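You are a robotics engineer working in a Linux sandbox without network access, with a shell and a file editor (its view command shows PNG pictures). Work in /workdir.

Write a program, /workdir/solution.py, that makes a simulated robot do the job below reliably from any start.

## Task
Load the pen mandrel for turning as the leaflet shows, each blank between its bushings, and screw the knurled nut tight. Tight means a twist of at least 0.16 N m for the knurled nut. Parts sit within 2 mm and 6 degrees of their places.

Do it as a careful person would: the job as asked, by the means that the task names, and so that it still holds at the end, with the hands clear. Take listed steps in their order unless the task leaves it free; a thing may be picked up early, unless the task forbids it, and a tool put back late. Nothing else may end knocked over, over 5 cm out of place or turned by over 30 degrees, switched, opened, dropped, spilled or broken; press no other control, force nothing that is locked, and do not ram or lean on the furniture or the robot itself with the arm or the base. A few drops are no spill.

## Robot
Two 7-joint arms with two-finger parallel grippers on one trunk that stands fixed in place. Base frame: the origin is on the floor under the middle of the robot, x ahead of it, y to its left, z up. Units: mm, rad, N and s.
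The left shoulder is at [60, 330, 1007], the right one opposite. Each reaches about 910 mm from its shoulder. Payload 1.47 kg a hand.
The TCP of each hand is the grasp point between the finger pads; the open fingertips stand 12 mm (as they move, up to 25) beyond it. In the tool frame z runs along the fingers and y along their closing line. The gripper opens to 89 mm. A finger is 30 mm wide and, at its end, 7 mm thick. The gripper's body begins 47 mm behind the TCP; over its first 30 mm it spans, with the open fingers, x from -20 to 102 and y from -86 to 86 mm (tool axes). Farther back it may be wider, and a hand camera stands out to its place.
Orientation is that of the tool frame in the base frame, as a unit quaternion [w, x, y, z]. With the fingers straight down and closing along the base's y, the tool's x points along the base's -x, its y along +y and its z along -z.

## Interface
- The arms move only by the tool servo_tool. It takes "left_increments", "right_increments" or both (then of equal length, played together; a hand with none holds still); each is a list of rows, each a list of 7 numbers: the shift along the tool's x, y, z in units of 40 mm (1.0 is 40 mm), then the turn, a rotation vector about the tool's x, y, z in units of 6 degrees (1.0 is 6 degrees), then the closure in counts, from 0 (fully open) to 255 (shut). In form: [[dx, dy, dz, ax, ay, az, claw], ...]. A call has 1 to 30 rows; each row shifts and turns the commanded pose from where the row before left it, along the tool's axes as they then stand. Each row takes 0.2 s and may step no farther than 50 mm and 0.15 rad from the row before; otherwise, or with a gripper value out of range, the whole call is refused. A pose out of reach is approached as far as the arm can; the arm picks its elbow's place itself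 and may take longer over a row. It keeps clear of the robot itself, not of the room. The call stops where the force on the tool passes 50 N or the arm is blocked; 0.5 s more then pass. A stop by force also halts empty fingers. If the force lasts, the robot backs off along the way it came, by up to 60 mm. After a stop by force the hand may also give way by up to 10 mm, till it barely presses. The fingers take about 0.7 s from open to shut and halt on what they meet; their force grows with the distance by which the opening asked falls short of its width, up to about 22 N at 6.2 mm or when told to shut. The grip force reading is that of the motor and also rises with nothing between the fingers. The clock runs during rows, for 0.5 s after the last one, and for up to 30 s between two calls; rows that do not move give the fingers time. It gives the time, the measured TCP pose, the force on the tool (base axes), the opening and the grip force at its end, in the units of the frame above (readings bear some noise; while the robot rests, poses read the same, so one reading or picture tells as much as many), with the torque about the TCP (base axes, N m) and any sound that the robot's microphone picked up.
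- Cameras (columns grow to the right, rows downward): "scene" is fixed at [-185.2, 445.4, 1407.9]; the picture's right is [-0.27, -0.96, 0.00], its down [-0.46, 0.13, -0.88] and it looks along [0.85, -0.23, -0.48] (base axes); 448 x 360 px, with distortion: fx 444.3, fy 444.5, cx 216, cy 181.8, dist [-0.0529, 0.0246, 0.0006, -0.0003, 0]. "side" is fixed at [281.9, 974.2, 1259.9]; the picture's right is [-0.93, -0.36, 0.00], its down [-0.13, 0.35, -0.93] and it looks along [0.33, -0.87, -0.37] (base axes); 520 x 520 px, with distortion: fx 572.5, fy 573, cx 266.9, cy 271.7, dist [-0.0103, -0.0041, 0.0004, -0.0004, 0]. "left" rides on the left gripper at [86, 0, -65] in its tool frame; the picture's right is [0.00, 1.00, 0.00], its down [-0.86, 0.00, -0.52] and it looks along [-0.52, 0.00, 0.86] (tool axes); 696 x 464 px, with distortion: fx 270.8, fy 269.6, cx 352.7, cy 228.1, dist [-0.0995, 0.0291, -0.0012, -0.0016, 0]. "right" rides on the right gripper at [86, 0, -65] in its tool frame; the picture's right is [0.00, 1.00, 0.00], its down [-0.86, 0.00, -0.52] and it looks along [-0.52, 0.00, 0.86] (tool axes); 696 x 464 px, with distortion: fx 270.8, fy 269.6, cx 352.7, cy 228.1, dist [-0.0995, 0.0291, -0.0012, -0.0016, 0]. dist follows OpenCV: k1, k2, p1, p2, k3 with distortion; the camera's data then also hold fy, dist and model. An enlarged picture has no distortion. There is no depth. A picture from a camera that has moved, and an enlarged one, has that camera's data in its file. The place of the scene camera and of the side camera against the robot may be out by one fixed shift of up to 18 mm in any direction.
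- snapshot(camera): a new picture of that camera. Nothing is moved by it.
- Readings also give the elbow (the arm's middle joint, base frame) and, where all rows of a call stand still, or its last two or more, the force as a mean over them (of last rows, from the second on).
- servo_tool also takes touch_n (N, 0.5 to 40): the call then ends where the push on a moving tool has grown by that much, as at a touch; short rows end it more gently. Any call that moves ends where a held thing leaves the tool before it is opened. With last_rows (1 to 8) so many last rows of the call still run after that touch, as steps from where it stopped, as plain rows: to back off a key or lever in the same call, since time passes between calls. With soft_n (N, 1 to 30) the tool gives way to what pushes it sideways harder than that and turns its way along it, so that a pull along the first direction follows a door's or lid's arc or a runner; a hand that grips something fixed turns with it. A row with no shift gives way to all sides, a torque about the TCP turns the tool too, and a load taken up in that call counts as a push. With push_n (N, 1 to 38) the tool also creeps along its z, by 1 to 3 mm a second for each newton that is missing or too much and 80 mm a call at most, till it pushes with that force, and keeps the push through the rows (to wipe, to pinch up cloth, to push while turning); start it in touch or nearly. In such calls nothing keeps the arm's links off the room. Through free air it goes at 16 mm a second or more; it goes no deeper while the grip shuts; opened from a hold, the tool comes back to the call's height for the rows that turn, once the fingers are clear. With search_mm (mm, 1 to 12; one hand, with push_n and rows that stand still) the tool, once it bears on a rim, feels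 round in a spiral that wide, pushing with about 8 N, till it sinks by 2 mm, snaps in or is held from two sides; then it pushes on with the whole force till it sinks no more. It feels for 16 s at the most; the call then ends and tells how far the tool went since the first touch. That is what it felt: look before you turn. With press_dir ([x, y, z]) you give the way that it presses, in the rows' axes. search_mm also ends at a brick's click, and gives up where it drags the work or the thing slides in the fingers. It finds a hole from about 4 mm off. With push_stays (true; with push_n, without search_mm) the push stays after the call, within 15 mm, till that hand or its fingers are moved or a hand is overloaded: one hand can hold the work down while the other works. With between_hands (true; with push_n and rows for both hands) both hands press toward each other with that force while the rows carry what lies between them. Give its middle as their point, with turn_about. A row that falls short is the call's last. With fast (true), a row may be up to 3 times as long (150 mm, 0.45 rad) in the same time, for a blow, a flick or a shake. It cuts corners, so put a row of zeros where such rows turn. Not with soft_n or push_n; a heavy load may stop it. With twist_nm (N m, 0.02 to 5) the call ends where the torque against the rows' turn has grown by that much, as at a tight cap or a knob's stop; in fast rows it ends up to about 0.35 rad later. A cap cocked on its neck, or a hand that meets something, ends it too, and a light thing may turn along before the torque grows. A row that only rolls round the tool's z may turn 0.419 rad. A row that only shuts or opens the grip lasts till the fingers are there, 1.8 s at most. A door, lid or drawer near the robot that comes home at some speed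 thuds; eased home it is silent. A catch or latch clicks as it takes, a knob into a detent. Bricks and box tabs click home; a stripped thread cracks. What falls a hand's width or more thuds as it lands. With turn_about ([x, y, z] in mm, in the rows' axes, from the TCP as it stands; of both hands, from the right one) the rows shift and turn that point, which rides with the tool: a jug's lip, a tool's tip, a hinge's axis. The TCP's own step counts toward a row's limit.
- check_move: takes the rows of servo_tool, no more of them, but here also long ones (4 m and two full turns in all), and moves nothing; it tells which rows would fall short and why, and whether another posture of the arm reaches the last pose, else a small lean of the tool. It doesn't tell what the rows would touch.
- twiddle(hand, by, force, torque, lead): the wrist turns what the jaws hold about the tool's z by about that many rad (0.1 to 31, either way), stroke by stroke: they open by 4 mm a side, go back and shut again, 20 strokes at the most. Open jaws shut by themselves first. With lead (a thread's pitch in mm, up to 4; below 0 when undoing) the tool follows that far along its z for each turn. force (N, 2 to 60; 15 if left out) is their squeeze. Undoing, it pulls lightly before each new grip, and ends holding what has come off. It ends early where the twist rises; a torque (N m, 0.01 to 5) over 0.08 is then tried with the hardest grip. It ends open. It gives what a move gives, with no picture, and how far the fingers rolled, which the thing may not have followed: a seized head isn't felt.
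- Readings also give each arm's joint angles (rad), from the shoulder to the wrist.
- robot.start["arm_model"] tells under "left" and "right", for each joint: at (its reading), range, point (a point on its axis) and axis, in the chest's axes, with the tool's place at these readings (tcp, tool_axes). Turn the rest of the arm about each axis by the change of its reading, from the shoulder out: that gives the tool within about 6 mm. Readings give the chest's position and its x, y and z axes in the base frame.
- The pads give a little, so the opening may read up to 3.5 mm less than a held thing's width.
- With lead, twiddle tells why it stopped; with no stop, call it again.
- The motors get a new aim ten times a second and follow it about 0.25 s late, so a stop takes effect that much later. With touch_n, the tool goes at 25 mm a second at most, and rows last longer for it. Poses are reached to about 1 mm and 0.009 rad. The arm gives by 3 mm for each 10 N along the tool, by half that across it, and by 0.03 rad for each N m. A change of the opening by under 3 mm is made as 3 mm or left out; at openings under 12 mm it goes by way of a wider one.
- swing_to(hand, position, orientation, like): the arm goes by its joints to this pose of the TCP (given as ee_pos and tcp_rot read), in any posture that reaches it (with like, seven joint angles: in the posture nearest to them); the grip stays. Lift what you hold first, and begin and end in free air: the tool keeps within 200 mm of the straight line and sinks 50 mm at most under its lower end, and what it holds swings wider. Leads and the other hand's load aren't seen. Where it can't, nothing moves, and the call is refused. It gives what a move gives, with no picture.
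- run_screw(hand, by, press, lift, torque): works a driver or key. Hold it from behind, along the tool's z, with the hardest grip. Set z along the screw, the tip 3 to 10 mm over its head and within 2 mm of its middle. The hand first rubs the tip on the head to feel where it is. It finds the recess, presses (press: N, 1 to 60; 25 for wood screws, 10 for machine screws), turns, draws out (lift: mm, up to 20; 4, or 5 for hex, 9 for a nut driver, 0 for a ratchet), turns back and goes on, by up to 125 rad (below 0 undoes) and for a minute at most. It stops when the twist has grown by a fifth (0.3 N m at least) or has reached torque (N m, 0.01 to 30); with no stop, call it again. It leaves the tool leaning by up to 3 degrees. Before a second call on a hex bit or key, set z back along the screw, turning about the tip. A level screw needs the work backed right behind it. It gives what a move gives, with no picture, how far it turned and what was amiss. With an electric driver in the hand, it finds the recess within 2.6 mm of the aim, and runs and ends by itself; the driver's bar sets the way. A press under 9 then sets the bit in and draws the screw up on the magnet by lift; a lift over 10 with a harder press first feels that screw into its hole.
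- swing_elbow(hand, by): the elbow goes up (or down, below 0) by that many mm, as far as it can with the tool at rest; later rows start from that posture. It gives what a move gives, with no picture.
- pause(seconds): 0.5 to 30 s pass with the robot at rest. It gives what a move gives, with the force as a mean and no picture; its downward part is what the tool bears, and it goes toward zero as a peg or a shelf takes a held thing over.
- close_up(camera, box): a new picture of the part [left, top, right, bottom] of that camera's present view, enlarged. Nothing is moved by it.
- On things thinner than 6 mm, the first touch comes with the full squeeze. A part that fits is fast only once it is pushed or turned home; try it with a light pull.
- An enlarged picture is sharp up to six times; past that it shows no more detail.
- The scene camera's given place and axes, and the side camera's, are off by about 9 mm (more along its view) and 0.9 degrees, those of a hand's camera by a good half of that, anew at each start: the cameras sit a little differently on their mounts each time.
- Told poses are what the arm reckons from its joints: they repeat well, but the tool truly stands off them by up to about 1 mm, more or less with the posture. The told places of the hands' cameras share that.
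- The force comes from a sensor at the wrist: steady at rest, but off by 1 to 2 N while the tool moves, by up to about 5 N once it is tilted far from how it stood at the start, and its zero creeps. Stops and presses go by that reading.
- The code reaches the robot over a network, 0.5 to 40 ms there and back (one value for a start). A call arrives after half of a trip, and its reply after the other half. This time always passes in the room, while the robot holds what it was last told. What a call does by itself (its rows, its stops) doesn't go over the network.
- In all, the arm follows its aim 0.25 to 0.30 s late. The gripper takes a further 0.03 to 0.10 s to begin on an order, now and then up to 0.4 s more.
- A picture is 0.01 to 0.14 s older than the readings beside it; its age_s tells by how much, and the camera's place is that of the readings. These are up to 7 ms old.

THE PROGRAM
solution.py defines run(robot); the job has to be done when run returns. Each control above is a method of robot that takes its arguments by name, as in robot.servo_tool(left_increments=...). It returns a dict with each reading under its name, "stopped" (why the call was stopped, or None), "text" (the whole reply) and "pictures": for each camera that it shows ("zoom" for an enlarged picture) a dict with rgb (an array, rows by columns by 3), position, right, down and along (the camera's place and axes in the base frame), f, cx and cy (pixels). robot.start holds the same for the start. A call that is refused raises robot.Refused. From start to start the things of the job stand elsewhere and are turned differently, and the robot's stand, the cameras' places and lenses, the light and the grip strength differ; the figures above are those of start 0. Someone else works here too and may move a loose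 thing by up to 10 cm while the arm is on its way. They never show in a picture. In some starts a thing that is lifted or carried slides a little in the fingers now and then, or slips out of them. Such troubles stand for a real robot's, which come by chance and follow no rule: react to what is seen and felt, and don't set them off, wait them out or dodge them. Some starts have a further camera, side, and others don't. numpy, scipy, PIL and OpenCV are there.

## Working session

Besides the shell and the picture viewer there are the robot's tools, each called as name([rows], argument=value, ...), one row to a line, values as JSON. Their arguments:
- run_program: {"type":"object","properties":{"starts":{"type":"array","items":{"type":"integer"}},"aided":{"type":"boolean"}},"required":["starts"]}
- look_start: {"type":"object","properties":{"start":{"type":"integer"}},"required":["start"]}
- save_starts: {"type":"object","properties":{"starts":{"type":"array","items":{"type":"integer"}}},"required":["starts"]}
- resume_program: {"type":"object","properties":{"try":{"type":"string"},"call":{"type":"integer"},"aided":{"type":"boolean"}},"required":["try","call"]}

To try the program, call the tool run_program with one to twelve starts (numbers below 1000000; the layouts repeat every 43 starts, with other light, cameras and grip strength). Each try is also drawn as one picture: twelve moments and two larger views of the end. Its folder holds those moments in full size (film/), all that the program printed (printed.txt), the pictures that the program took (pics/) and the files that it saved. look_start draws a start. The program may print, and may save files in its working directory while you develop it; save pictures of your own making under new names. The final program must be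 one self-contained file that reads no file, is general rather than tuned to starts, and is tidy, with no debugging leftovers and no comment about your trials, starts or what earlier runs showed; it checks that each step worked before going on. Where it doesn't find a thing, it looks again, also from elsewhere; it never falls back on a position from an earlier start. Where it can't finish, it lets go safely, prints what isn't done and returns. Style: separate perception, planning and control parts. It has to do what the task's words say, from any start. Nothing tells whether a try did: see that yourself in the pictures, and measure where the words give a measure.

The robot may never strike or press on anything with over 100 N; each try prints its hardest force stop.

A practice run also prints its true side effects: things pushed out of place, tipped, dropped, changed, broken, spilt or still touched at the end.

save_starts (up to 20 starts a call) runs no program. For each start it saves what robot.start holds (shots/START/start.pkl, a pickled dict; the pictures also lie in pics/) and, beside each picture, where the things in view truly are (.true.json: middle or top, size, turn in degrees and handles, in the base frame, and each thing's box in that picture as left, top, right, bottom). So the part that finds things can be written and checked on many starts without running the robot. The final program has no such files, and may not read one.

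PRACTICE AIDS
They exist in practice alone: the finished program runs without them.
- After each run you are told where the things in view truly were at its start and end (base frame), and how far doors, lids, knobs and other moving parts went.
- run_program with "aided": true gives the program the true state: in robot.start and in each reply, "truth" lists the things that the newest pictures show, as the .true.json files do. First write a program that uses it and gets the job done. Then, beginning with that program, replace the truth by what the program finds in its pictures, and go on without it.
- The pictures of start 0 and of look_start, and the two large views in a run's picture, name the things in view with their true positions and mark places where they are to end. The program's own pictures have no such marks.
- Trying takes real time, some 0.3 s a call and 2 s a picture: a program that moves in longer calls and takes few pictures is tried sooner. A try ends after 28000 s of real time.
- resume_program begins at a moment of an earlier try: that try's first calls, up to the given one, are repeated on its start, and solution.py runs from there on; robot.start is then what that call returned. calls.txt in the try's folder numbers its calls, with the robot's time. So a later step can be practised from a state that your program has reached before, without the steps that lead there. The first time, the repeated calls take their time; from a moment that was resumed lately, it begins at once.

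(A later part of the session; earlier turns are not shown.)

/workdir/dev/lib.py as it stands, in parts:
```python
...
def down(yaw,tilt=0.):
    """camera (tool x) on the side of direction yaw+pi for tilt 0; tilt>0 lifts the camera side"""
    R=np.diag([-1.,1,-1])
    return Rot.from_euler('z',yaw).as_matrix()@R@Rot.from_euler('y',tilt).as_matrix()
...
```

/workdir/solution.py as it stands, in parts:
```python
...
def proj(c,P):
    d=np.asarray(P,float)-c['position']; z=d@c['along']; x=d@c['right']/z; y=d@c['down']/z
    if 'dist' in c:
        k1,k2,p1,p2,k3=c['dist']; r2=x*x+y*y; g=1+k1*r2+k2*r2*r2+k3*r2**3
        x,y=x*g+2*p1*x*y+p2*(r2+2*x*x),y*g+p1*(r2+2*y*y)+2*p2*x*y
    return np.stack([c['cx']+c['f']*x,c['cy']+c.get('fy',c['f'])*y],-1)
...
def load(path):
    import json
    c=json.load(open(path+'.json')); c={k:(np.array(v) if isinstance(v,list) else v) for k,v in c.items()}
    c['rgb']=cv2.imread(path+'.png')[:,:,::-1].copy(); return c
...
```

View /workdir/v/a.png

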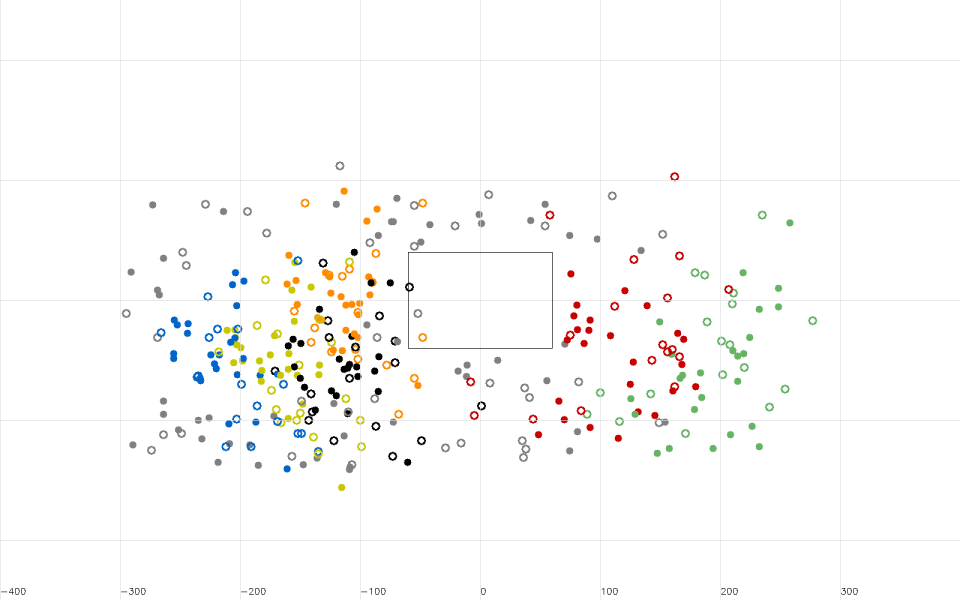

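```bash
cd /workdir; mkdir -p src; cat > src/00_head.py <<'E'
"""Load a pen mandrel as its leaflet shows and screw the knurled nut tight.

The leaflet's order, from the collar up: spacer, steel bushing (step up), long blank,
brass bushing, short blank, black bushing (step down), spacer, knurled nut (boss down).

Sections: geometry, the kit and the hand as models, perception, planning, control, the job.
Units are mm, rad and N, in the robot's base frame unless a name says otherwise.
"""
from dataclasses import dataclass, field
from functools import cached_property

import cv2
import numpy as np
from scipy import ndimage
from scipy.optimize import least_squares

E
cat > src/10_geometry.py <<'E'

# ======================================================================================
# Geometry
# ======================================================================================

EX, EY, UP = np.eye(3)
deg = np.radians


def unit(v):
    v = np.asarray(v, float)
    return v / np.linalg.norm(v, axis=-1, keepdims=True)


def wrap(angle, period=2 * np.pi):
    """The angle brought into -period/2 .. period/2."""
    return (angle + period / 2) % period - period / 2


def rotation(vector):
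    return cv2.Rodrigues(np.asarray(vector, float))[0]


def rotation_vector(matrix):
    return cv2.Rodrigues(np.ascontiguousarray(matrix))[0].ravel()


def heading(azimuth):
    return np.array([np.cos(azimuth), np.sin(azimuth), 0.0])


def azimuth_of(v):
    return float(np.arctan2(v[1], v[0]))


def flat_distance(a, b):
    return float(np.hypot(a[0] - b[0], a[1] - b[1]))


def grid(*axes):
    """All combinations of the given values, one a row."""
    return np.stack(np.meshgrid(*axes, indexing="ij"), -1).reshape(-1, len(axes)).astype(float)


def span(half, step):
    return np.arange(-np.floor(half / step), np.floor(half / step) + 0.5) * step


class Pose:
    """A place p and axes R (as columns)."""

    def __init__(self, p, R=None):
        self.p = np.array(p, float)
        self.R = np.eye(3) if R is None else np.array(R, float)

    def __matmul__(self, other):
        return Pose(self.p + self.R @ other.p, self.R @ other.R)

    def inverse(self):
        return Pose(-self.R.T @ self.p, self.R.T)

    def to_world(self, points):
        return np.asarray(points, float) @ self.R.T + self.p

    def to_local(self, points):
        return (np.asarray(points, float) - self.p) @ self.R

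    def shifted(self, shift):
        return Pose(self.p + shift, self.R)

    def at_height(self, z):
        return Pose([self.p[0], self.p[1], z], self.R)

    def nudged(self, change, axes=np.eye(3)):
        """Shifted by change[:3] and turned about its own origin by change[3:], both in `axes`."""
        return Pose(self.p + axes @ change[:3], rotation(axes @ change[3:]) @ self.R)

    @property
    def yaw(self):
        return azimuth_of(self.R[:, 0])


def yawed(p, yaw):
    return Pose(p, rotation(yaw * UP))


class Box:
    def __init__(self, pose, half):
        self.pose, self.half = pose, np.array(half, float)

    @classmethod
    def between(cls, low, high):
        low, high = np.minimum(low, high), np.maximum(low, high)
        return cls(Pose((low + high) / 2), (high - low) / 2)

    def placed(self, pose):
        return Box(pose @ self.pose, self.half)

    def distance(self, points):
        """Signed distance of the points from the surface."""
        over = np.abs(self.pose.to_local(points)) - self.half
        return np.linalg.norm(np.maximum(over, 0), axis=-1) + np.minimum(over.max(-1), 0)

    def hides(self, points, eye):
        """Which of the points have this box between themselves and the eye."""
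        start = self.pose.to_local(eye)
        way = self.pose.to_local(points) - start + 1e-9
        a, b = (-self.half - start) / way, (self.half - start) / way
        enter, leave = np.minimum(a, b).max(-1), np.maximum(a, b).min(-1)
        return (enter < leave) & (leave > 0) & (enter < 1)

    def surface(self, step):
        ticks = [np.linspace(-h, h, int(np.ceil(2 * h / step)) + 1) for h in self.half]
        points = grid(*ticks)
        return self.pose.to_world(points[(np.abs(points) > self.half - 1e-6).any(1)])


class Cylinder:
    """Round about the z axis of its pose, which lies in its middle."""

    def __init__(self, pose, radius, half_length):
        self.pose, self.half = pose, np.array([radius, radius, half_length], float)

    def placed(self, pose):
        return Cylinder(pose @ self.pose, self.half[0], self.half[2])

    def distance(self, points):
        local = self.pose.to_local(points)
        over = np.stack([np.hypot(local[..., 0], local[..., 1]), np.abs(local[..., 2])], -1) - self.half[1:]
        return np.linalg.norm(np.maximum(over, 0), axis=-1) + np.minimum(over.max(-1), 0)


def circle(radius, z, count, centre=(0, 0)):
    """Points on a level circle, and their tangents."""
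    a = (np.arange(count) + 0.5) * 2 * np.pi / count
    points = np.stack([centre[0] + radius * np.cos(a), centre[1] + radius * np.sin(a), np.full(count, z)], 1)
    return points, np.stack([-np.sin(a), np.cos(a), np.zeros(count)], 1)


def segment(a, b, count):
    """Points on a straight line, and their tangents."""
    a, b = np.array(a, float), np.array(b, float)
    share = (np.arange(count)[:, None] + 0.5) / count
    return a + share * (b - a), np.tile(unit(b - a), (count, 1))


def rectangle(half_x, half_y, z, step):
    corners = [(half_x, half_y, z), (-half_x, half_y, z), (-half_x, -half_y, z), (half_x, -half_y, z)]
    return joined(segment(a, b, max(2, round(np.linalg.norm(np.subtract(a, b)) / step)))
                  for a, b in zip(corners, corners[1:] + corners[:1]))


def flanks(radius, z0, z1, eye, count):
    """The two outlines of an upright cylinder as seen from the eye."""
    distance = np.hypot(eye[0], eye[1])
    if distance < 1.5 * radius:
        return np.zeros((0, 3)), np.zeros((0, 3))
    ends = [radius * heading(azimuth_of(eye) + side * np.arccos(radius / distance)) for side in (-1, 1)]
    return joined(segment(end + z0 * UP, end + z1 * UP, count) for end in ends)


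def joined(curves):
    points, tangents = zip(*curves)
    return np.concatenate(points), np.concatenate(tangents)

E
cat > src/20_models.py <<'E'

# ======================================================================================
# Models: the kit and the hand
# ======================================================================================

BENCH_HEIGHT = 730.0    # only where the search begins; heights are then taken from the mandrel
BOARD_THICKNESS = 15.0


@dataclass(frozen=True, eq=False)
class Kind:
    """A kind of part. Its frame lies in its middle, with z pointing up once it is on the mandrel."""
    name: str
    colour: str
    barrels: tuple      # (radius or half width, from z, to z), z from the lower end
    bore: float
    rims: tuple         # (radius, z) of the circles that show as edges
    band: tuple         # (from z, to z) of the stretch that the fingers hold and that the stack bears on
    square: bool = False
    reversible: bool = True

    @property
    def length(self):
        return self.barrels[-1][2]

    @property
    def radius(self):
        return max(barrel[0] for barrel in self.barrels)

    def level(self, z):
        """A height above the lower end as a z in the part's frame."""
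        return z - self.length / 2

    def solid(self):
        if self.square:
            return Box(Pose([0, 0, 0]), [self.radius, self.radius, self.length / 2])
        return Cylinder(Pose([0, 0, 0]), self.radius, self.length / 2)

    def contains(self, points, skin=0.25):
        r, z = np.hypot(points[..., 0], points[..., 1]), points[..., 2] + self.length / 2
        across = np.abs(points[..., :2]).max(-1) if self.square else r
        inside = np.zeros(r.shape, bool)
        for radius, z0, z1 in self.barrels:
            inside |= (across < radius - skin) & (z > z0 + skin) & (z < z1 - skin)
        return inside & (r > self.bore + skin)

    def unhidden(self, points, eye):
        steps = np.geomspace(0.5, self.length + 2 * self.radius, 28)[:, None, None]
        return ~self.contains(points + steps * unit(eye - points)).any(0)

    def edges(self, eye, step):
        """Points and tangents of the edges that show from the eye, in the part's frame."""
        curves = [circle(r, self.level(z), max(10, round(2 * np.pi * r / step))) for r, z in self.rims]
        for radius, z0, z1 in self.barrels:
            z0, z1, count = self.level(z0), self.level(z1), max(2, round((z1 - z0) / step))
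            if self.square:
                curves += [rectangle(radius, radius, z, step) for z in (z0, z1)]
                curves += [segment((x, y, z0), (x, y, z1), count) for x, y in grid([-radius, radius], [-radius, radius])]
            else:
                curves.append(flanks(radius, z0, z1, eye, count))
        points, tangents = joined(curves)
        seen = self.unhidden(points, eye)
        return points[seen], tangents[seen]


SPACER = Kind("spacer", "white", ((7.5, 0, 14),), 4.2,
              ((7.5, 0.3), (7.5, 13.7), (4.2, 0.7), (4.2, 13.3)), (0, 14))
STEEL_BUSHING = Kind("steel bushing", "steel", ((7, 0, 12), (5.7, 12, 17), (5.1, 17, 19)), 4.3,
                     ((7, 0.3), (7, 11.6), (5.1, 19), (4.45, 19), (4.3, 0.4)), (0, 12), reversible=False)
BRASS_BUSHING = Kind("brass bushing", "brass", ((5.1, 0, 2), (5.7, 2, 7), (8.5, 7, 19), (5.7, 19, 24), (5.1, 24, 26)), 4.3,
                     ((5.1, 0), (4.45, 0), (8.5, 7.4), (8.5, 18.6), (5.1, 26), (4.45, 26)), (7, 19))
BLACK_BUSHING = Kind("black bushing", "black", ((5.1, 0, 2), (5.7, 2, 7), (8, 7, 19)), 4.3,
                     ((5.1, 0), (4.45, 0), (8, 7.3), (8, 18.7), (4.3, 18.6)), (7, 19), reversible=False)
LONG_BLANK = Kind("long blank", "red", ((11, 0, 58),), 6.1, ((6.4, 0), (6.4, 58)), (0, 58), square=True)
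SHORT_BLANK = Kind("short blank", "pale wood", ((11, 0, 48),), 6.1, ((6.4, 0), (6.4, 48)), (0, 48), square=True)
NUT = Kind("knurled nut", "brass", ((7.5, 0, 4), (12.8, 4, 15)), 4.25,
           ((7.5, 0), (4.25, 0), (12.8, 4.8), (12.8, 14.0), (4.25, 15)), (4, 15), reversible=False)

STACK = (SPACER, STEEL_BUSHING, LONG_BLANK, BRASS_BUSHING, SHORT_BLANK, BLACK_BUSHING, SPACER, NUT)
KINDS = tuple(dict.fromkeys(STACK))


class Mandrel:
    """Its frame lies on the base's top, under the rod, with x along the base's long side."""
    BASE = (60.0, 40.0)
    BASE_THICKNESS = 20.0
    SCREWS = grid([-48, 48], [-28, 28], [0])
    SCREW_RADIUS = 4.0
    FLANGE = (16.0, 4.0)
    COLLAR = (11.0, 12.0)
    ROD_RADIUS = 4.0
    TIP = (3.0, 193.4)
    PITCH = 1.25
    LANDMARKS = np.vstack([SCREWS, [0, 0, TIP[1]]])

    @classmethod
    def edges(cls, eye, step):
        curves = [rectangle(*cls.BASE, -0.5, 3 * step), circle(*cls.FLANGE, round(50 / step)), circle(*cls.TIP, round(40 / step))]
        curves += [circle(cls.SCREW_RADIUS, 0, round(25 / step), screw[:2]) for screw in cls.SCREWS]
        return joined(curves)


class RodTip:
    """The rod's flat end, in a frame at its middle."""

    @staticmethod
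    def edges(eye, step):
        return circle(Mandrel.TIP[0], 0, 48)


FULL_OPENING = 88.8
FINGER_HALF_WIDTH = 15.0
CAMERA_IN_TOOL = Pose([86, 0, -65], np.array([[0, 1, 0], [-0.857, 0, -0.515], [-0.515, 0, 0.857]]).T)


def fingertip_reach(opening):
    """How far the fingertips stand beyond the TCP; they swing on 55 mm links."""
    sideways = 35.5 - (FULL_OPENING - opening) / 2
    return float(np.sqrt(55.0 ** 2 - sideways ** 2) - 30.0)


def finger_boxes(opening):
    """Pads, their backs and the linkage, in the tool frame."""
    tip, gap, boxes = fingertip_reach(opening), opening / 2, []
    for side in (-1, 1):
        boxes += [Box.between([-15, side * gap, tip - 40], [15, side * (gap + 7), tip]),
                  Box.between([-9, side * (gap + 7), tip - 45], [9, side * (gap + 14), tip - 9]),
                  Box.between([-16, side * (gap + 3), -50], [16, side * (gap + 18), tip - 38]),
                  Box.between([-8, side * (gap + 14), -62], [8, side * (55 + 0.7 * gap), tip - 48])]
    return boxes


def facing(azimuth, tilt):
    """Tool axes with the camera's side toward the azimuth and the fingers swung from straight down toward it."""
    return rotation(azimuth * UP) @ rotation(-tilt * EY) @ np.diag([1.0, -1.0, -1.0])

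E
cat > src/30_pictures.py <<'E'

# ======================================================================================
# Perception: pictures, and fitting models to their edges
# ======================================================================================

class Picture:
    """A picture with its camera. `mount` corrects the told camera pose; `blinds` are boxes in the way."""

    def __init__(self, shot, mount=np.zeros(6), blinds=()):
        self.shot, self.blinds = shot, blinds
        self.rgb = np.asarray(shot["rgb"])
        told = Pose(shot["position"], np.stack([shot["right"], shot["down"], shot["along"]], 1))
        self.camera = told.nudged(mount, told.R)
        self.eye = self.camera.p

    def remounted(self, mount):
        return Picture(self.shot, mount, self.blinds)

    def project(self, points):
        local = self.camera.to_local(points)
        depth = np.maximum(local[..., 2], 1e-3)
        x, y = local[..., 0] / depth, local[..., 1] / depth
        if "dist" in self.shot:
            k1, k2, p1, p2, k3 = self.shot["dist"]
            rr = np.minimum(x * x + y * y, 9.0)
            gain = 1 + rr * (k1 + rr * (k2 + rr * k3))
            x, y = (x * gain + 2 * p1 * x * y + p2 * (rr + 2 * x * x),
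                    y * gain + 2 * p2 * x * y + p1 * (rr + 2 * y * y))
        f = self.shot["f"]
        return np.stack([self.shot["cx"] + f * x, self.shot["cy"] + self.shot.get("fy", f) * y], -1)

    def scale(self, point):
        """Pixels to the millimetre at that point."""
        return self.shot["f"] / max(self.camera.to_local(point)[2], 1.0)

    def frames(self, points, border=3):
        local, pixel = self.camera.to_local(points), self.project(points)
        size = np.array(self.rgb.shape[1::-1])
        ahead = local[..., 2] > 0.5 * np.linalg.norm(local, axis=-1)
        return ahead & ((pixel > border) & (pixel < size - 1 - border)).all(-1)

    def shows(self, points, border=3):
        seen = self.frames(points, border)
        for box in self.blinds:
            seen &= ~box.hides(points, self.eye)
        return seen

    @staticmethod
    def sample(image, pixels):
        flat = pixels.reshape(-1, 2).astype(np.float32)
        padded = np.pad(flat, ((0, -len(flat) % 1024), (0, 0))).reshape(-1, 1024, 2)
        values = cv2.remap(image, padded, None, cv2.INTER_LINEAR, borderMode=cv2.BORDER_REPLICATE)
        return values.reshape(-1, *image.shape[2:])[:len(flat)].reshape(*pixels.shape[:-1], *image.shape[2:])

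    @cached_property
    def smooth(self):
        return cv2.GaussianBlur(self.rgb.astype(np.float32), (0, 0), 0.9)

    def colours(self, points):
        return self.sample(self.smooth, self.project(points))

    @cached_property
    def slopes(self):
        """The colour gradient's tensor (xx, xy, yy), on a scale that lifts dark edges."""
        tone = 100 * np.log(self.smooth + 25)
        grey = tone.mean(2, keepdims=True)
        tone = grey + 1.5 * (tone - grey)
        gx, gy = (cv2.Sobel(tone, cv2.CV_32F, dx, 1 - dx, scale=0.125) for dx in (1, 0))
        return np.stack([(gx * gx).mean(2), (gx * gy).mean(2), (gy * gy).mean(2)], -1)

    def edge_strength(self, pixels, normals):
        """How much more the colour changes across an edge with these normals than along it."""
        xx, xy, yy = np.moveaxis(self.sample(self.slopes, pixels), -1, 0)
        nx, ny = normals[..., 0], normals[..., 1]
        across = np.maximum(xx * nx * nx + 2 * xy * nx * ny + yy * ny * ny, 0)
        return np.maximum(np.sqrt(across) - 1.5 * np.sqrt(np.maximum(xx + yy - across, 0)), 0)

    def outline(self, model, pose, step):
        """The model's visible edge points, in its own frame, and their normals in the picture."""
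        local, tangents = model.edges(pose.to_local(self.eye), step)
        points = pose.to_world(local)
        along = self.project(points + 0.2 * tangents @ pose.R.T) - self.project(points)
        size = np.linalg.norm(along, axis=1)
        keep = self.shows(points) & (size > 0.06 * self.scale(pose.p))
        along = along[keep] / size[keep, None]
        return local[keep], np.stack([-along[:, 1], along[:, 0]], 1)


def evidence(strength):
    return strength / (strength + 1.5)


def edge_scores(model, pose, pictures, shifts=np.zeros((1, 3)), step=1.5):
    """For each shift of the pose, the share (0..1) of the model's edges that the pictures bear out."""
    total, count = np.zeros(len(shifts)), 0
    for picture in pictures:
        local, normals = picture.outline(model, pose, step)
        if len(local):
            pixels = picture.project(pose.to_world(local) + shifts[:, None])
            total += evidence(picture.edge_strength(pixels, normals)).sum(1)
            count += len(local)
    return total / max(count, 20)


def search(model, poses, pictures, shifts, step=1.5):
    """The best of the poses, each tried at all shifts, and its score."""
    best = (-1.0, None)
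    for pose in poses:
        scores = edge_scores(model, pose, pictures, shifts, step)
        if scores.max() > best[0]:
            best = (scores.max(), pose.shifted(shifts[scores.argmax()]))
    return best[1], best[0]


def nearest_edges(picture, pixels, normals, reach):
    """Offsets along the normals to the best edge within `reach` pixels, and how sure each is."""
    offsets = np.linspace(-reach, reach, 2 * int(np.ceil(1.5 * reach)) + 1)
    strength = picture.edge_strength(pixels[:, None] + offsets[:, None] * normals[:, None], normals[:, None])
    before, here, after = strength[:, :-2], strength[:, 1:-1], strength[:, 2:]
    merit = np.where((here >= before) & (here > after), evidence(here), 0) * np.exp(-0.7 * (offsets[1:-1] / reach) ** 2)
    rows, best = np.arange(len(pixels)), merit.argmax(1)
    a, b, c = before[rows, best], here[rows, best], after[rows, best]
    fine = np.clip(0.5 * (a - c) / np.minimum(a - 2 * b + c, -1e-6), -0.5, 0.5)
    return offsets[best + 1] + fine * (offsets[1] - offsets[0]), merit[rows, best]


def refine(model, start, pictures, freedom, axes=np.eye(3), reaches=(1.5, 1.0, 0.6, 0.4), step=0.7):
    """Pull the model onto the pictures' edges. `freedom` gives the likely size of its three
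    shifts and three turns in `axes`; `reaches` are the distances (mm) searched round by round."""
    freedom = np.maximum(np.asarray(freedom, float), 1e-6)
    change, probe = np.zeros(6), np.array([0.05] * 3 + [5e-4] * 3)
    for reach in reaches:
        pose, slopes, gaps, weights = start.nudged(change, axes), [], [], []
        probed = [start.nudged(change + d, axes) for d in np.diag(probe)]
        for picture in pictures:
            local, normals = picture.outline(model, pose, step)
            if len(local) < 5:
                continue
            scale, pixels = picture.scale(pose.p), picture.project(pose.to_world(local))
            offsets, sureness = nearest_edges(picture, pixels, normals, max(2.0, reach * scale))
            moves = np.stack([picture.project(other.to_world(local)) - pixels for other in probed], -1)
            slopes.append((moves * normals[..., None]).sum(1) / probe / scale)
            gaps.append(offsets / scale)
            weights.append(sureness ** 2 / (0.15 ** 2 + (1.0 / scale) ** 2))
        if not gaps:
            break
        slopes, gaps, weights = np.concatenate(slopes) * freedom, np.concatenate(gaps), np.concatenate(weights)
        update = np.zeros(6)
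        for softness in (1.0, 0.5, 0.3, 0.3, 0.3):
            w = weights / (1 + ((gaps - slopes @ update) / (softness * reach)) ** 2) ** 2
            update = np.linalg.solve(slopes.T @ (w[:, None] * slopes) + np.eye(6), slopes.T @ (w * gaps) - change / freedom)
        change = change + update * freedom
    return start.nudged(change, axes)


def warmth(rgb):
    """Positive for wood and brass, near zero for grey, negative for the blue bench."""
    return (rgb[..., 0] - rgb[..., 2]) / (rgb[..., 0] + rgb[..., 2] + 16)


class Plan:
    """A raster on a level plane: rows run along the frame's x, columns along its y."""

    def __init__(self, frame, half_x, half_y, step):
        xs, ys = span(half_x, step), span(half_y, step)
        self.frame, self.step = frame, step
        self.local = grid(xs, ys, [0]).reshape(len(xs), len(ys), 3)
        self.points = frame.to_world(self.local)

    def view(self, picture, lift=0.0):
        """The picture's colours on the raster, and where it has any."""
        points = self.points + lift * UP
        return picture.colours(points), picture.frames(points)


def convolved(image, kernel):
    return cv2.filter2D(image.astype(np.float32), -1, (kernel / kernel.sum()).astype(np.float32), borderType=cv2.BORDER_CONSTANT)


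def kernel_axes(half, step, yaw):
    """Coordinates of a kernel's cells along and across a direction."""
    x, y = np.meshgrid(span(half, step), span(half, step), indexing="ij")
    return x * np.cos(yaw) + y * np.sin(yaw), y * np.cos(yaw) - x * np.sin(yaw)

E
cat > src/32_mandrel.py <<'E'

# ======================================================================================
# Perception: the mandrel, and the hand camera's true mounting
# ======================================================================================

def spot_mandrel(pictures, centre, half_x, half_y, step=4.0):
    """Rough poses of the mandrel's base, best first: an orange rectangle on blue with a dark middle."""
    plan = Plan(Pose([centre[0], centre[1], BENCH_HEIGHT + Mandrel.BASE_THICKNESS]), half_x, half_y, step)
    yaws, (a, b) = deg(np.arange(0, 180, 7.5)), Mandrel.BASE
    votes = np.zeros((len(yaws), *plan.points.shape[:2]), np.float32)
    for picture in pictures:
        rgb, seen = plan.view(picture)
        orange = np.clip((warmth(rgb) - 0.1) / 0.2, 0, 1) * seen
        blue = np.clip(0.3 - warmth(rgb) / 0.12, 0, 1) * seen
        for vote, yaw in zip(votes, yaws):
            u, v = np.abs(kernel_axes(100, step, yaw))
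            wood = convolved(orange, (u < a - 2) & (v < b - 2) & (np.hypot(u, v) > 22))
            middle = convolved(orange, np.hypot(u, v) < 12)
            around = convolved(blue - orange, (u < a + 20) & (v < b + 20) & ((u > a + 2) | (v > b + 2)))
            vote += ndimage.gaussian_filter(wood ** 2 * np.clip(wood - middle + 0.2, 0, 0.7) * np.clip(around + 0.2, 0, 1), 4 / step)
    best, found = votes.max(0), []
    while best.max() > 0.04 and len(found) < 3:
        cell = np.unravel_index(best.argmax(), best.shape)
        found.append(yawed(plan.points[cell], yaws[votes[(slice(None), *cell)].argmax()]))
        best[np.linalg.norm(plan.points - plan.points[cell], axis=-1) < 90] = 0
    return found


def fit_mandrel(picture, guess, slack):
    """The mandrel's pose as this one picture shows it, searched within `slack` mm of the guess; None if absent."""
    turns = span(deg(slack), deg(1.0))
    shifts = grid(span(slack, 1.0), span(slack, 1.0), span(slack * 0.7, 4.0))
    pose, _ = search(Mandrel, [guess.nudged(np.r_[0, 0, 0, 0, 0, turn]) for turn in turns], [picture], shifts, step=4.0)
    pose = refine(Mandrel, pose, [picture], [3, 3, 6, 0.003, 0.003, 0.02], reaches=(2.0, 1.5, 1.0, 0.7))
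    tip, score = find_tip(picture, pose, 3.0)
    if score < 0.3:
        return None
    pose = refine(Mandrel, aimed_at(pose, tip, picture.eye), [picture], [2, 2, 2, 0.01, 0.01, 0.02], reaches=(0.8, 0.5, 0.4))
    return pose if edge_scores(Mandrel, pose, [picture])[0] > 0.5 else None


def aimed_at(mandrel, tip, eye):
    """The mandrel tilted about its foot until its tip lies at the given one, as seen from the eye."""
    axis = mandrel.R[:, 2]
    return Pose(mandrel.p, rotation(np.cross(axis, unit(tip - mandrel.p))) @ mandrel.R)


def find_tip(picture, mandrel, slack):
    """Where the rod's end shows, taken at its known height, and how well."""
    guess = Pose(mandrel.to_world(Mandrel.LANDMARKS[-1]))
    pose, _ = search(RodTip, [guess], [picture], grid(span(slack, 0.15), span(slack, 0.15), [0]))
    pose = refine(RodTip, pose, [picture], [0.5, 0.5, 0, 0, 0, 0], reaches=(0.3, 0.2))
    return pose.p, edge_scores(RodTip, pose, [picture])[0]


def calibrate(sightings):
    """From (picture, mandrel pose in it) pairs: the one upright mandrel and the camera mount that
    explain them all, and the misfit (mm) of each picture."""
    marks = [picture.project(pose.to_world(Mandrel.LANDMARKS)) for picture, pose in sightings]
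    first = sightings[0][1]

    def misfits(x):
        points = yawed(x[:3], x[3]).to_world(Mandrel.LANDMARKS)
        return np.array([(picture.remounted(x[4:]).project(points) - mark) / picture.scale(points.mean(0))
                         for (picture, _), mark in zip(sightings, marks)])

    def residuals(x):
        return np.r_[misfits(x).ravel() / 0.3, x[4:7] / 5, x[7:] / 0.01]

    x = least_squares(residuals, np.r_[first.p, first.yaw, np.zeros(6)], loss="soft_l1", x_scale=[1, 1, 1, .01] + [1] * 3 + [.005] * 3).x
    return yawed(x[:3], x[3]), x[4:], np.sqrt((misfits(x) ** 2).mean((1, 2)))

E
cat > dev/build.sh <<'E'
#!/bin/bash
# build.sh [extra files]: concatenates the sources
cd /workdir; cat src/*.py > dev/core.py; cat src/*.py "$@" > solution.py
E
chmod +x dev/build.sh; dev/build.sh; cat > dev/t_rough.py <<'E'
import sys,pickle,time; sys.path.insert(0,'dev')
from core import *
for s in list(range(46))+[86,87]:
    d=pickle.load(open(f'shots/{s}/start.pkl','rb')); t=time.time()
    f=spot_mandrel([Picture(p) for k,p in d['pictures'].items()],(650,0),450,750)
    print(s,[(np.round(p.p[:2]).tolist(),round(np.degrees(p.yaw))) for p in f],round(time.time()-t,1))
E
python3 dev/t_rough.py | paste - - 
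```

```text
0 [([670.0, 312.0], 135), ([726.0, 240.0], 120), ([582.0, 48.0], 135)] 1.4	1 [([690.0, -256.0], 90), ([618.0, -200.0], 172), ([702.0, -164.0], 60)] 1.4
2 [([694.0, -256.0], 90), ([686.0, -164.0], 82), ([682.0, -348.0], 82)] 1.4	3 [([654.0, 312.0], 135), ([698.0, 232.0], 112), ([922.0, 252.0], 38)] 1.4
4 [([682.0, -200.0], 98), ([726.0, -120.0], 30), ([854.0, -324.0], 30)] 1.4	5 [([654.0, 300.0], 135), ([594.0, 368.0], 128), ([690.0, 216.0], 105)] 1.4
6 [([694.0, -248.0], 90), ([714.0, -160.0], 68), ([578.0, 56.0], 90)] 1.4	7 [([662.0, 304.0], 128), ([586.0, 356.0], 142), ([846.0, 164.0], 82)] 1.4
8 [([654.0, 304.0], 135), ([610.0, 384.0], 112), ([830.0, 68.0], 150)] 1.5	9 [([678.0, -196.0], 90), ([666.0, -104.0], 105), ([446.0, -88.0], 15)] 1.4
10 [([654.0, 304.0], 128), ([734.0, 260.0], 150), ([814.0, 212.0], 172)] 1.5	11 [([654.0, 308.0], 128), ([738.0, 248.0], 128), ([598.0, 380.0], 128)] 1.4
12 [([670.0, 292.0], 135), ([602.0, 352.0], 150), ([666.0, 200.0], 53)] 1.4	13 [([650.0, 312.0], 128), ([602.0, 28.0], 135), ([778.0, 48.0], 120)] 1.4
14 [([658.0, 308.0], 135), ([726.0, 248.0], 142), ([574.0, 344.0], 172)] 1.4	15 [([658.0, 308.0], 135), ([842.0, 128.0], 142), ([594.0, 376.0], 128)] 1.4
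16 [([682.0, -196.0], 82), ([678.0, -104.0], 112), ([658.0, -396.0], 15)] 1.4	17 [([678.0, 300.0], 135), ([602.0, 356.0], 128), ([850.0, 84.0], 135)] 1.3
18 [([666.0, 312.0], 135), ([374.0, 456.0], 135), ([734.0, 252.0], 142)] 1.4	19 [([678.0, -200.0], 90), ([670.0, -108.0], 98), ([794.0, -332.0], 7)] 1.3
20 [([682.0, -244.0], 90), ([690.0, -152.0], 82), ([646.0, -328.0], 60)] 1.3	21 [([650.0, 308.0], 128), ([714.0, 244.0], 135), ([994.0, 256.0], 82)] 1.4
22 [([686.0, -268.0], 90), ([650.0, -180.0], 120), ([706.0, -456.0], 53)] 1.3	23 [([662.0, 308.0], 135), ([1014.0, 284.0], 82), ([598.0, 372.0], 128)] 1.4
24 [([654.0, 308.0], 135), ([730.0, 248.0], 128), ([922.0, 172.0], 7)] 1.3	25 [([686.0, -244.0], 90), ([658.0, -156.0], 112), ([706.0, -484.0], 75)] 1.3
26 [([658.0, 312.0], 142), ([670.0, 220.0], 75), ([710.0, 120.0], 142)] 1.3	27 [([658.0, 316.0], 142), ([602.0, 388.0], 135), ([758.0, 268.0], 172)] 1.3
28 [([686.0, -204.0], 90), ([686.0, -112.0], 90), ([630.0, -284.0], 38)] 1.4	29 [([702.0, -240.0], 98), ([658.0, -320.0], 38), ([618.0, -64.0], 105)] 1.4
30 [([670.0, 308.0], 135), ([738.0, 248.0], 142), ([602.0, 368.0], 135)] 1.4	31 [([662.0, 312.0], 135), ([602.0, 380.0], 128), ([734.0, 256.0], 142)] 1.3
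32 [([678.0, -244.0], 90), ([814.0, 68.0], 90), ([570.0, 68.0], 75)] 1.3	33 [([654.0, 312.0], 135), ([582.0, 376.0], 142), ([842.0, 276.0], 82)] 1.3
34 [([650.0, 308.0], 135), ([842.0, 312.0], 68), ([594.0, 380.0], 128)] 1.4	35 [([666.0, 300.0], 142), ([614.0, 376.0], 120), ([782.0, 340.0], 30)] 1.4
36 [([670.0, 312.0], 135), ([726.0, 240.0], 128), ([602.0, 372.0], 128)] 1.4	37 [([686.0, -248.0], 90), ([666.0, -160.0], 105), ([862.0, -488.0], 7)] 1.4
38 [([674.0, -252.0], 90), ([682.0, -160.0], 82), ([730.0, -324.0], 105)] 1.4	39 [([658.0, 308.0], 128), ([706.0, 132.0], 135), ([350.0, 504.0], 45)] 1.3
40 [([690.0, -256.0], 90), ([626.0, -448.0], 45), ([722.0, -92.0], 98)] 1.3	41 [([682.0, -196.0], 82), ([646.0, -112.0], 120), ([682.0, -288.0], 82)] 1.3
42 [([686.0, -252.0], 98), ([642.0, -332.0], 53), ([686.0, -160.0], 82)] 1.3	43 [([658.0, 312.0], 135), ([718.0, 244.0], 128), ([594.0, 376.0], 142)] 1.4
44 [([670.0, -236.0], 90), ([678.0, -332.0], 82), ([594.0, -96.0], 98)] 1.4	45 [([686.0, -252.0], 98), ([686.0, -152.0], 90), ([682.0, -344.0], 98)] 1.4
86 [([654.0, 312.0], 142), ([714.0, 244.0], 128), ([606.0, 32.0], 128)] 1.4	87 [([686.0, -252.0], 98), ([802.0, -440.0], 53), ([706.0, -164.0], 68)] 1.4
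```

```bash
cd /workdir; cat > src/50_control.py <<'E'

# ======================================================================================
# Control
# ======================================================================================

class Trouble(Exception):
    """A step did not work out."""


def quaternion_matrix(q):
    w, vector = q[0], np.array(q[1:], float)
    size = np.linalg.norm(vector)
    return rotation(vector / max(size, 1e-9) * 2 * np.arctan2(size, w))


class Arm:
    """One arm with its gripper and camera."""
    ROW_SHIFT, ROW_TURN = 40.0, deg(6)     # the units of servo_tool's rows

    def __init__(self, robot, side):
        self.robot, self.side = robot, side
        self.chain = Chain(robot.start["arm_model"][side], robot.start["chest position"], robot.start["chest axes"])
        self.lens = {key: value for key, value in robot.start["pictures"][side].items() if key != "rgb"}
        self.size = np.array(np.shape(robot.start["pictures"][side]["rgb"])[1::-1])
        self.mount = np.zeros(6)
        self.claw = 0
        self.read(robot.start)
        self.aim = self.pose

    def read(self, reply):
        def value(name):
            return np.array(reply[f"{self.side}_{name}"], float)
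        self.reply = reply
        self.pose = Pose(value("ee_pos"), quaternion_matrix(value("tcp_rot")))
        self.joints, self.opening = value("joint angles"), float(value("opening"))
        self.force = value("mean force" if f"{self.side}_mean force" in reply else "ft_force")
        self.torque = value("torque")

    def call(self, control, **arguments):
        """A control other than servo_tool that may move this arm."""
        self.read(getattr(self.robot, control)(hand=self.side, **arguments))
        self.aim = self.pose
        return self.reply

    # ---- motion

    def rows(self, waypoints, step, turn):
        rows, last = [], self.aim
        for pose in waypoints:
            shift, spin = pose.p - last.p, rotation_vector(last.R.T @ pose.R)
            count = int(max(1, np.ceil(np.linalg.norm(shift) / step), np.ceil(np.linalg.norm(spin) / turn)))
            for k in range(count):
                axes = last.R @ rotation(spin * k / count)
                rows.append([*(axes.T @ shift / count / self.ROW_SHIFT).tolist(), *(spin / count / self.ROW_TURN).tolist(), self.claw])
            last = pose
        return rows

    def play(self, rows, **options):
        """Runs the rows; True if none was stopped or fell short."""
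        for first in range(0, len(rows), 30):
            self.read(self.robot.servo_tool(**{f"{self.side}_increments": rows[first:first + 30]}, **options))
            if self.reply["stopped"] or any("out of reach" in key for key in self.reply):
                return False
        return True

    def move(self, *waypoints, step=40.0, turn=0.13, **options):
        """Straight through the waypoints; True if the last was reached without a stop."""
        still = [] if options else [[0.0] * 6 + [self.claw]]
        arrived = self.play(self.rows(waypoints, step, turn) + still, **options)
        self.aim = waypoints[-1] if arrived else self.pose
        return arrived

    def settle(self, target, tolerance=0.35):
        """To the target in free air, correcting sideways misses."""
        for _ in range(4):
            if not self.move(target.shifted(3 * UP), target):
                return False
            miss = self.pose.p - target.p
            if np.hypot(miss[0], miss[1]) < tolerance:
                break
            self.aim = Pose(self.pose.p, self.pose.R if np.linalg.norm(miss) > 1.5 else self.aim.R)
        return True

    def can_follow(self, waypoints):
        reply = self.robot.check_move(**{f"{self.side}_increments": self.rows(waypoints, 1000.0, 1.0)})
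        return "fall short" not in reply["text"]

    def set_opening(self, opening):
        self.claw = int(np.clip(round(255 * (1 - opening / FULL_OPENING)), 0, 255))
        self.play([[0.0] * 6 + [self.claw]] * 2)

    # ---- pictures

    def blinds(self):
        return [Box(self.pose @ box.pose, box.half + 1.5) for box in finger_boxes(self.opening)]

    def snapshot(self):
        return Picture(self.robot.snapshot(camera=self.side)["pictures"][self.side], self.mount, self.blinds())

    def close_up(self, point, zoom):
        """An enlarged picture about a point, as near to its middle as the camera's view allows."""
        camera = self.pose @ CAMERA_IN_TOOL
        view = dict(self.lens, rgb=np.zeros((1, 1, 3)), position=camera.p, **dict(zip(("right", "down", "along"), camera.R.T)))
        half = self.size / zoom / 2
        middle = np.clip(Picture(view, self.mount).project(point), half, self.size - half)
        reply = self.robot.close_up(camera=self.side, box=[*(middle - half).tolist(), *(middle + half).tolist()])
        return Picture(reply["pictures"]["zoom"], self.mount, self.blinds())

E
cat > src/40_kinematics.py <<'E'

# ======================================================================================
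# Planning: the arm's reach and postures
# ======================================================================================

class Chain:
    """The kinematics of one arm."""

    def __init__(self, model, chest_position, chest_axes):
        chest = Pose(chest_position, np.array(chest_axes, float).T)
        self.points, self.axes = chest.to_world(model["point"]), np.array(model["axis"]) @ chest.R.T
        self.tool = chest @ Pose(model["tcp"], np.array(model["tool_axes"], float).T)
        self.at, self.limits = np.array(model["at"]), np.array(model["range"])
        self.shoulder = self.points[0]

    def forward(self, joints):
        """A point on each joint's axis, the axes, and the tool's pose."""
        R, p, points, axes = np.eye(3), np.zeros(3), [], []
        for point, axis, angle in zip(self.points, self.axes, joints - self.at):
            points.append(R @ point + p)
            axes.append(R @ axis)
            R = R @ rotation(axis * angle)
            p = points[-1] - R @ point
        return np.array(points), np.array(axes), Pose(p, R) @ self.tool

    def outward(self, point):
        return azimuth_of(point - self.shoulder)

    def bearing(self, joints, pose):
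        """The hand's azimuth and tilt; the azimuth counts whole turns as the wrist has made them."""
        azimuth = azimuth_of(np.cross(UP, pose.R[:, 1]))
        _, axes, tool = self.forward(joints)
        wound = self.outward(pose.p) - joints[6] * np.sign(axes[6] @ tool.R[:, 2])
        return wound + wrap(azimuth - wound), float(np.arcsin(np.clip(pose.R[2, 0], -1, 1)))


TRAVEL_HEIGHT = Mandrel.TIP[1] + 80     # of the TCP over the mandrel's base


def route(start, start_bearing, goal, goal_bearing, height):
    """Waypoints up to the given height, across while the hand turns, and down."""
    first, last = start.at_height(max(start.p[2], height)), goal.at_height(max(goal.p[2], height))
    swing = np.subtract(goal_bearing, start_bearing)
    count = int(max(1, np.ceil(np.abs(swing).max() / 0.5)))
    across = [Pose(first.p + (last.p - first.p) * share, facing(*(start_bearing + swing * share)))
              for share in np.arange(1, count) / count]
    return [first, *across, last, goal]


def viewpoint(target, distance, azimuth, tilt, slant=0.0):
    """A tool pose whose camera is at that distance from the target, looking `slant` off straight down toward the azimuth."""
    R = facing(azimuth, tilt)
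    eye = target - distance * (np.sin(slant) * heading(azimuth) - np.cos(slant) * UP)
    return Pose(eye - R @ CAMERA_IN_TOOL.p, R)

E
cat > dev/e5.py <<'E'
import pickle
def travel(arm,goal,height):
    az=azimuth_of(np.cross(UP,goal.R[:,1])); out=arm.chain.outward(goal.p)
    ok=arm.move(*route(arm.aim,arm.chain.bearing(arm.joints,arm.pose),goal,(out+wrap(az-out),np.arcsin(goal.R[2,0])),height))
    print('travel',ok,np.round(arm.pose.p-goal.p,1),arm.joints,arm.reply[arm.side+'_elbow'],arm.reply['t'])
    if not ok: print(arm.reply['stopped'],[(k,v) for k,v in arm.reply.items() if 'reach' in k])
def run(robot):
    guess=spot_mandrel([Picture(p) for p in robot.start['pictures'].values()],(650,0),450,750)[0]
    arm=Arm(robot,'left' if guess.p[1]>0 else 'right')
    out=arm.chain.outward(guess.p); H=guess.p[2]+TRAVEL_HEIGHT
    seen=[]; dump=dict(cal=[],survey=[])
    for i,(az,tilt,slant) in enumerate([(0,20,-5),(60,40,5),(0,50,8),(-60,40,5),(-60,0,-10),(60,0,-10)]):
        travel(arm,viewpoint(guess.p,400,out+deg(az),deg(tilt),deg(slant)),H)
        pic=arm.close_up(guess.p+50*UP,3); dump['cal'].append((pic.shot,arm.pose.p,arm.pose.R,arm.opening))
        m=fit_mandrel(pic,guess,20 if i==0 else 10)
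        print(i,None if m is None else (np.round(m.p,2),np.degrees(m.yaw)))
        if m is not None: seen.append((pic,m)); guess=yawed(m.p,m.yaw)
    M,arm.mount,mis=calibrate(seen); print('cal',M.p,np.degrees(M.yaw),arm.mount,mis)
    if M.R[:,1]@heading(out)<0: M=yawed(M.p,M.yaw+np.pi)
    dump['M']=(M.p,M.R); dump['mount']=arm.mount
    back=azimuth_of(M.R[:,1])
    for u in (190,0,-190):
        travel(arm,viewpoint(M.to_world([u,-40,-20]),410,back,deg(17),0),H)
        pic=arm.snapshot(); dump['survey'].append((pic.shot,arm.pose.p,arm.pose.R,arm.opening))
        for du in (-150,150):
            for v in (-110,70):
                pic=arm.close_up(M.to_world([u+du*(0.8 if u==0 or du*u<0 else 0.5),v,-10]),2.6); dump['survey'].append((pic.shot,arm.pose.p,arm.pose.R,arm.opening))
    pickle.dump(dump,open('survey.pkl','wb'))
E
dev/build.sh dev/e5.py
```

```text
(no output)
```

run_program(starts=[0,1])

```text
start 0: the program ran to its end; ended at 36 s after 31 calls; force stops 0; side effects: none; picture: runs/010_start0/film.png
truly, at the start (base frame, mm): spacer middle [503.0, 310.0, 737.0], turned 5.0 degrees; steel bushing middle [477.0, 468.0, 754.0], turned 27.0 degrees; long pen blank middle [732.0, 272.0, 753.0], turned 45.0 degrees; brass bushing middle [496.0, 441.0, 758.0], turned -68.0 degrees; short pen blank middle [744.0, 165.0, 769.0], turned -108.0 degrees; black bushing middle [523.0, 396.0, 754.0], turned -45.0 degrees; spacer middle [473.0, 363.0, 737.0], turned -66.0 degrees; knurled nut middle [559.0, 433.0, 752.0], turned -45.0 degrees
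truly, at the end (base frame, mm): spacer middle [503.0, 310.0, 737.0], turned 5.0 degrees; steel bushing middle [477.0, 468.0, 754.0], turned 27.0 degrees; long pen blank middle [732.0, 272.0, 753.0], turned 45.0 degrees; brass bushing middle [496.0, 441.0, 758.0], turned -68.0 degrees; short pen blank middle [744.0, 165.0, 769.0], turned -108.0 degrees; black bushing middle [523.0, 396.0, 754.0], turned -45.0 degrees; spacer middle [473.0, 363.0, 737.0], turned -66.0 degrees; knurled nut middle [559.0, 433.0, 752.0], turned -45.0 degrees; bushing board middle [505.0, 450.0, 743.0], turned -45.0 degrees; kit tray middle [363.0, 624.0, 748.0], turned -45.0 degrees; mandrel leaflet middle [839.0, 375.0, 863.0], turned -41.0 degrees
travel True [-0.5 -0.1 -0.2] [-0.831  0.157  0.923  1.775 -0.175  0.93   0.115] [142.8, 358.9, 1290.9] 8.8
0 (array([656.35, 307.87, 749.18]), np.float64(135.13689915647487))
travel True [ 0.1 -0.3  0.2] [-0.375  0.258  0.85   1.737 -0.934  1.302  1.768] [175.1, 333.0, 1281.0] 14.5
1 (array([659.07, 302.48, 746.5 ]), np.float64(134.92920604766852))
travel True [ 0.1 -0.3 -0.2] [ 0.045 -0.199 -0.026  2.492 -0.199 -0.023  0.19 ] [54.0, 331.9, 1305.1] 17.7
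2 (array([655.29, 309.25, 746.4 ]), np.float64(134.94664757945867))
travel True [-0.2 -0.4 -0.9] [ 1.714 -0.487 -1.782  1.826  0.222  0.958 -1.339] [131.9, 468.0, 1261.0] 20.9
3 (array([658.47, 315.4 , 747.29]), np.float64(134.9415240463452))
travel True [ 0.8 -0.6 -0.5] [ 2.566 -0.592 -2.197  1.127 -0.468  1.632 -0.827] [242.0, 397.0, 1233.0] 23.6
4 (array([659.65, 312.74, 751.42]), np.float64(135.1741993544307))
travel True [ 0.8 -0.2 -0.8] [ 2.73  -0.541 -2.398  1.105 -0.353  1.62   1.255] [242.9, 371.0, 1238.1] 29.0
5 (array([661.08, 304.36, 750.75]), np.float64(135.2065186165852))
cal [662.81155948 309.03329693 746.30690227] 135.2412185863477 [ 2.42413085 -3.90826498  2.96990828  0.00786686 -0.00773821 -0.0045744 ] [0.37849791 0.25896471 0.71793804 0.35345787 0.23097847 0.39048242]
travel False [-19.3  51.    6.8] [ 3.06  -1.066 -1.593  0.709 -1.442  1.908  1.456] [321.0, 299.0, 1148.0] 31.4
None [('left hand out of reach, approached as far as the arm can', 'row 6 (row 6: joint 1 at its end (1 is at the shoulder); short by 20.0 mm and 0.035 rad)')]
travel True [-0.8 -0.1  0.5] [ 2.297 -1.035 -1.243  1.676 -1.295  1.847  1.709] [258.9, 479.1, 1171.0] 33.6
travel True [-0.1 -0.2  0.2] [ 1.693 -1.276 -0.864  2.189 -1.203  1.958  1.653] [133.0, 594.0, 1125.0] 36.1

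start 1: the program ran to its end; ended at 38 s after 31 calls; force stops 0; side effects: none; picture: runs/010_start1/film.png
truly, at the start (base frame, mm): spacer middle [649.0, -134.0, 752.0], turned 5.0 degrees; steel bushing middle [569.0, -71.0, 754.0], turned -77.0 degrees; long pen blank middle [783.0, -382.0, 774.0], turned -129.0 degrees; brass bushing middle [580.0, -120.0, 758.0], turned -77.0 degrees; short pen blank middle [751.0, -455.0, 769.0], turned -116.0 degrees; black bushing middle [592.0, -221.0, 738.0], turned 14.0 degrees; spacer middle [578.0, -369.0, 737.0], turned 137.0 degrees; knurled nut middle [649.0, -172.0, 752.0], turned 94.0 degrees
truly, at the end (base frame, mm): spacer middle [649.0, -134.0, 752.0], turned 5.0 degrees; steel bushing middle [569.0, -71.0, 754.0], turned -77.0 degrees; long pen blank middle [783.0, -382.0, 774.0], turned -129.0 degrees; brass bushing middle [580.0, -120.0, 758.0], turned -77.0 degrees; short pen blank middle [751.0, -455.0, 769.0], turned -116.0 degrees; black bushing middle [592.0, -221.0, 738.0], turned 14.0 degrees; spacer middle [578.0, -369.0, 737.0], turned 137.0 degrees; knurled nut middle [649.0, -172.0, 752.0], turned 94.0 degrees; bushing board middle [605.0, -114.0, 743.0], turned -77.0 degrees; kit tray middle [698.0, 185.0, 748.0], turned -90.0 degrees; mandrel leaflet middle [951.0, -187.0, 863.0], turned -85.0 degrees
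travel True [-0.  -0.6 -0.1] [-0.918  0.445  1.265  1.649 -0.545  1.038  0.335] [185.1, -411.1, 1265.0] 8.7
0 (array([ 684.41, -244.03,  746.6 ]), np.float64(89.51788417203282))
travel True [ 0.  -0.6 -0.3] [-1.229  1.021  1.611  1.672 -0.508  1.047 -0.857] [192.8, -546.8, 1162.0] 14.3
1 (array([ 680.8 , -249.61,  745.61]), np.float64(89.68231490052455))
travel True [0.2 0.  0. ] [-2.199  0.15   2.241  2.344 -0.815  0.033  0.681] [87.0, -363.0, 1302.0] 17.5
2 (array([ 685.04, -243.46,  745.12]), np.float64(89.7567297722465))
travel True [ 0.2 -0.1  0.3] [-2.225 -0.339  2.58   1.623 -0.557  1.107  1.55 ] [167.0, -237.1, 1269.2] 20.8
3 (array([ 691.82, -243.8 ,  745.52]), np.float64(89.67532524385065))
travel True [0.3 0.3 0.2] [-2.721 -0.735  2.534  0.757  0.396  1.735  0.941] [280.9, -263.9, 1196.0] 23.4
4 (array([ 690.43, -244.36,  746.91]), np.float64(89.47270537743876))
travel True [0.1 0.6 0.5] [-2.749 -0.716  2.515  0.791  0.4    1.723 -1.203] [279.0, -272.1, 1199.9] 28.8
5 (array([ 681.73, -250.45,  746.77]), np.float64(89.42273615077639))
cal [ 687.91630387 -249.91103621  747.68810679] 89.95604881401495 [ 3.43339805 -1.18329546 -0.93900812  0.00369858  0.007567   -0.00608884] [0.18758414 0.16498596 0.30523801 0.16269518 0.13616773 0.18975803]
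travel True [-0.4  0.4  0.5] [-2.278  0.068  2.075  1.929  0.003  0.956 -0.208] [98.0, -356.1, 1301.0] 32.6
travel True [0.1 0.4 0.5] [-2.114  0.075  2.309  1.948 -0.133  0.956  0.253] [100.1, -339.1, 1302.0] 35.0
travel True [0.4 0.3 0.4] [-0.442  0.368  1.157  1.642 -0.567  1.15   0.84 ] [194.0, -340.1, 1273.0] 38.0
```

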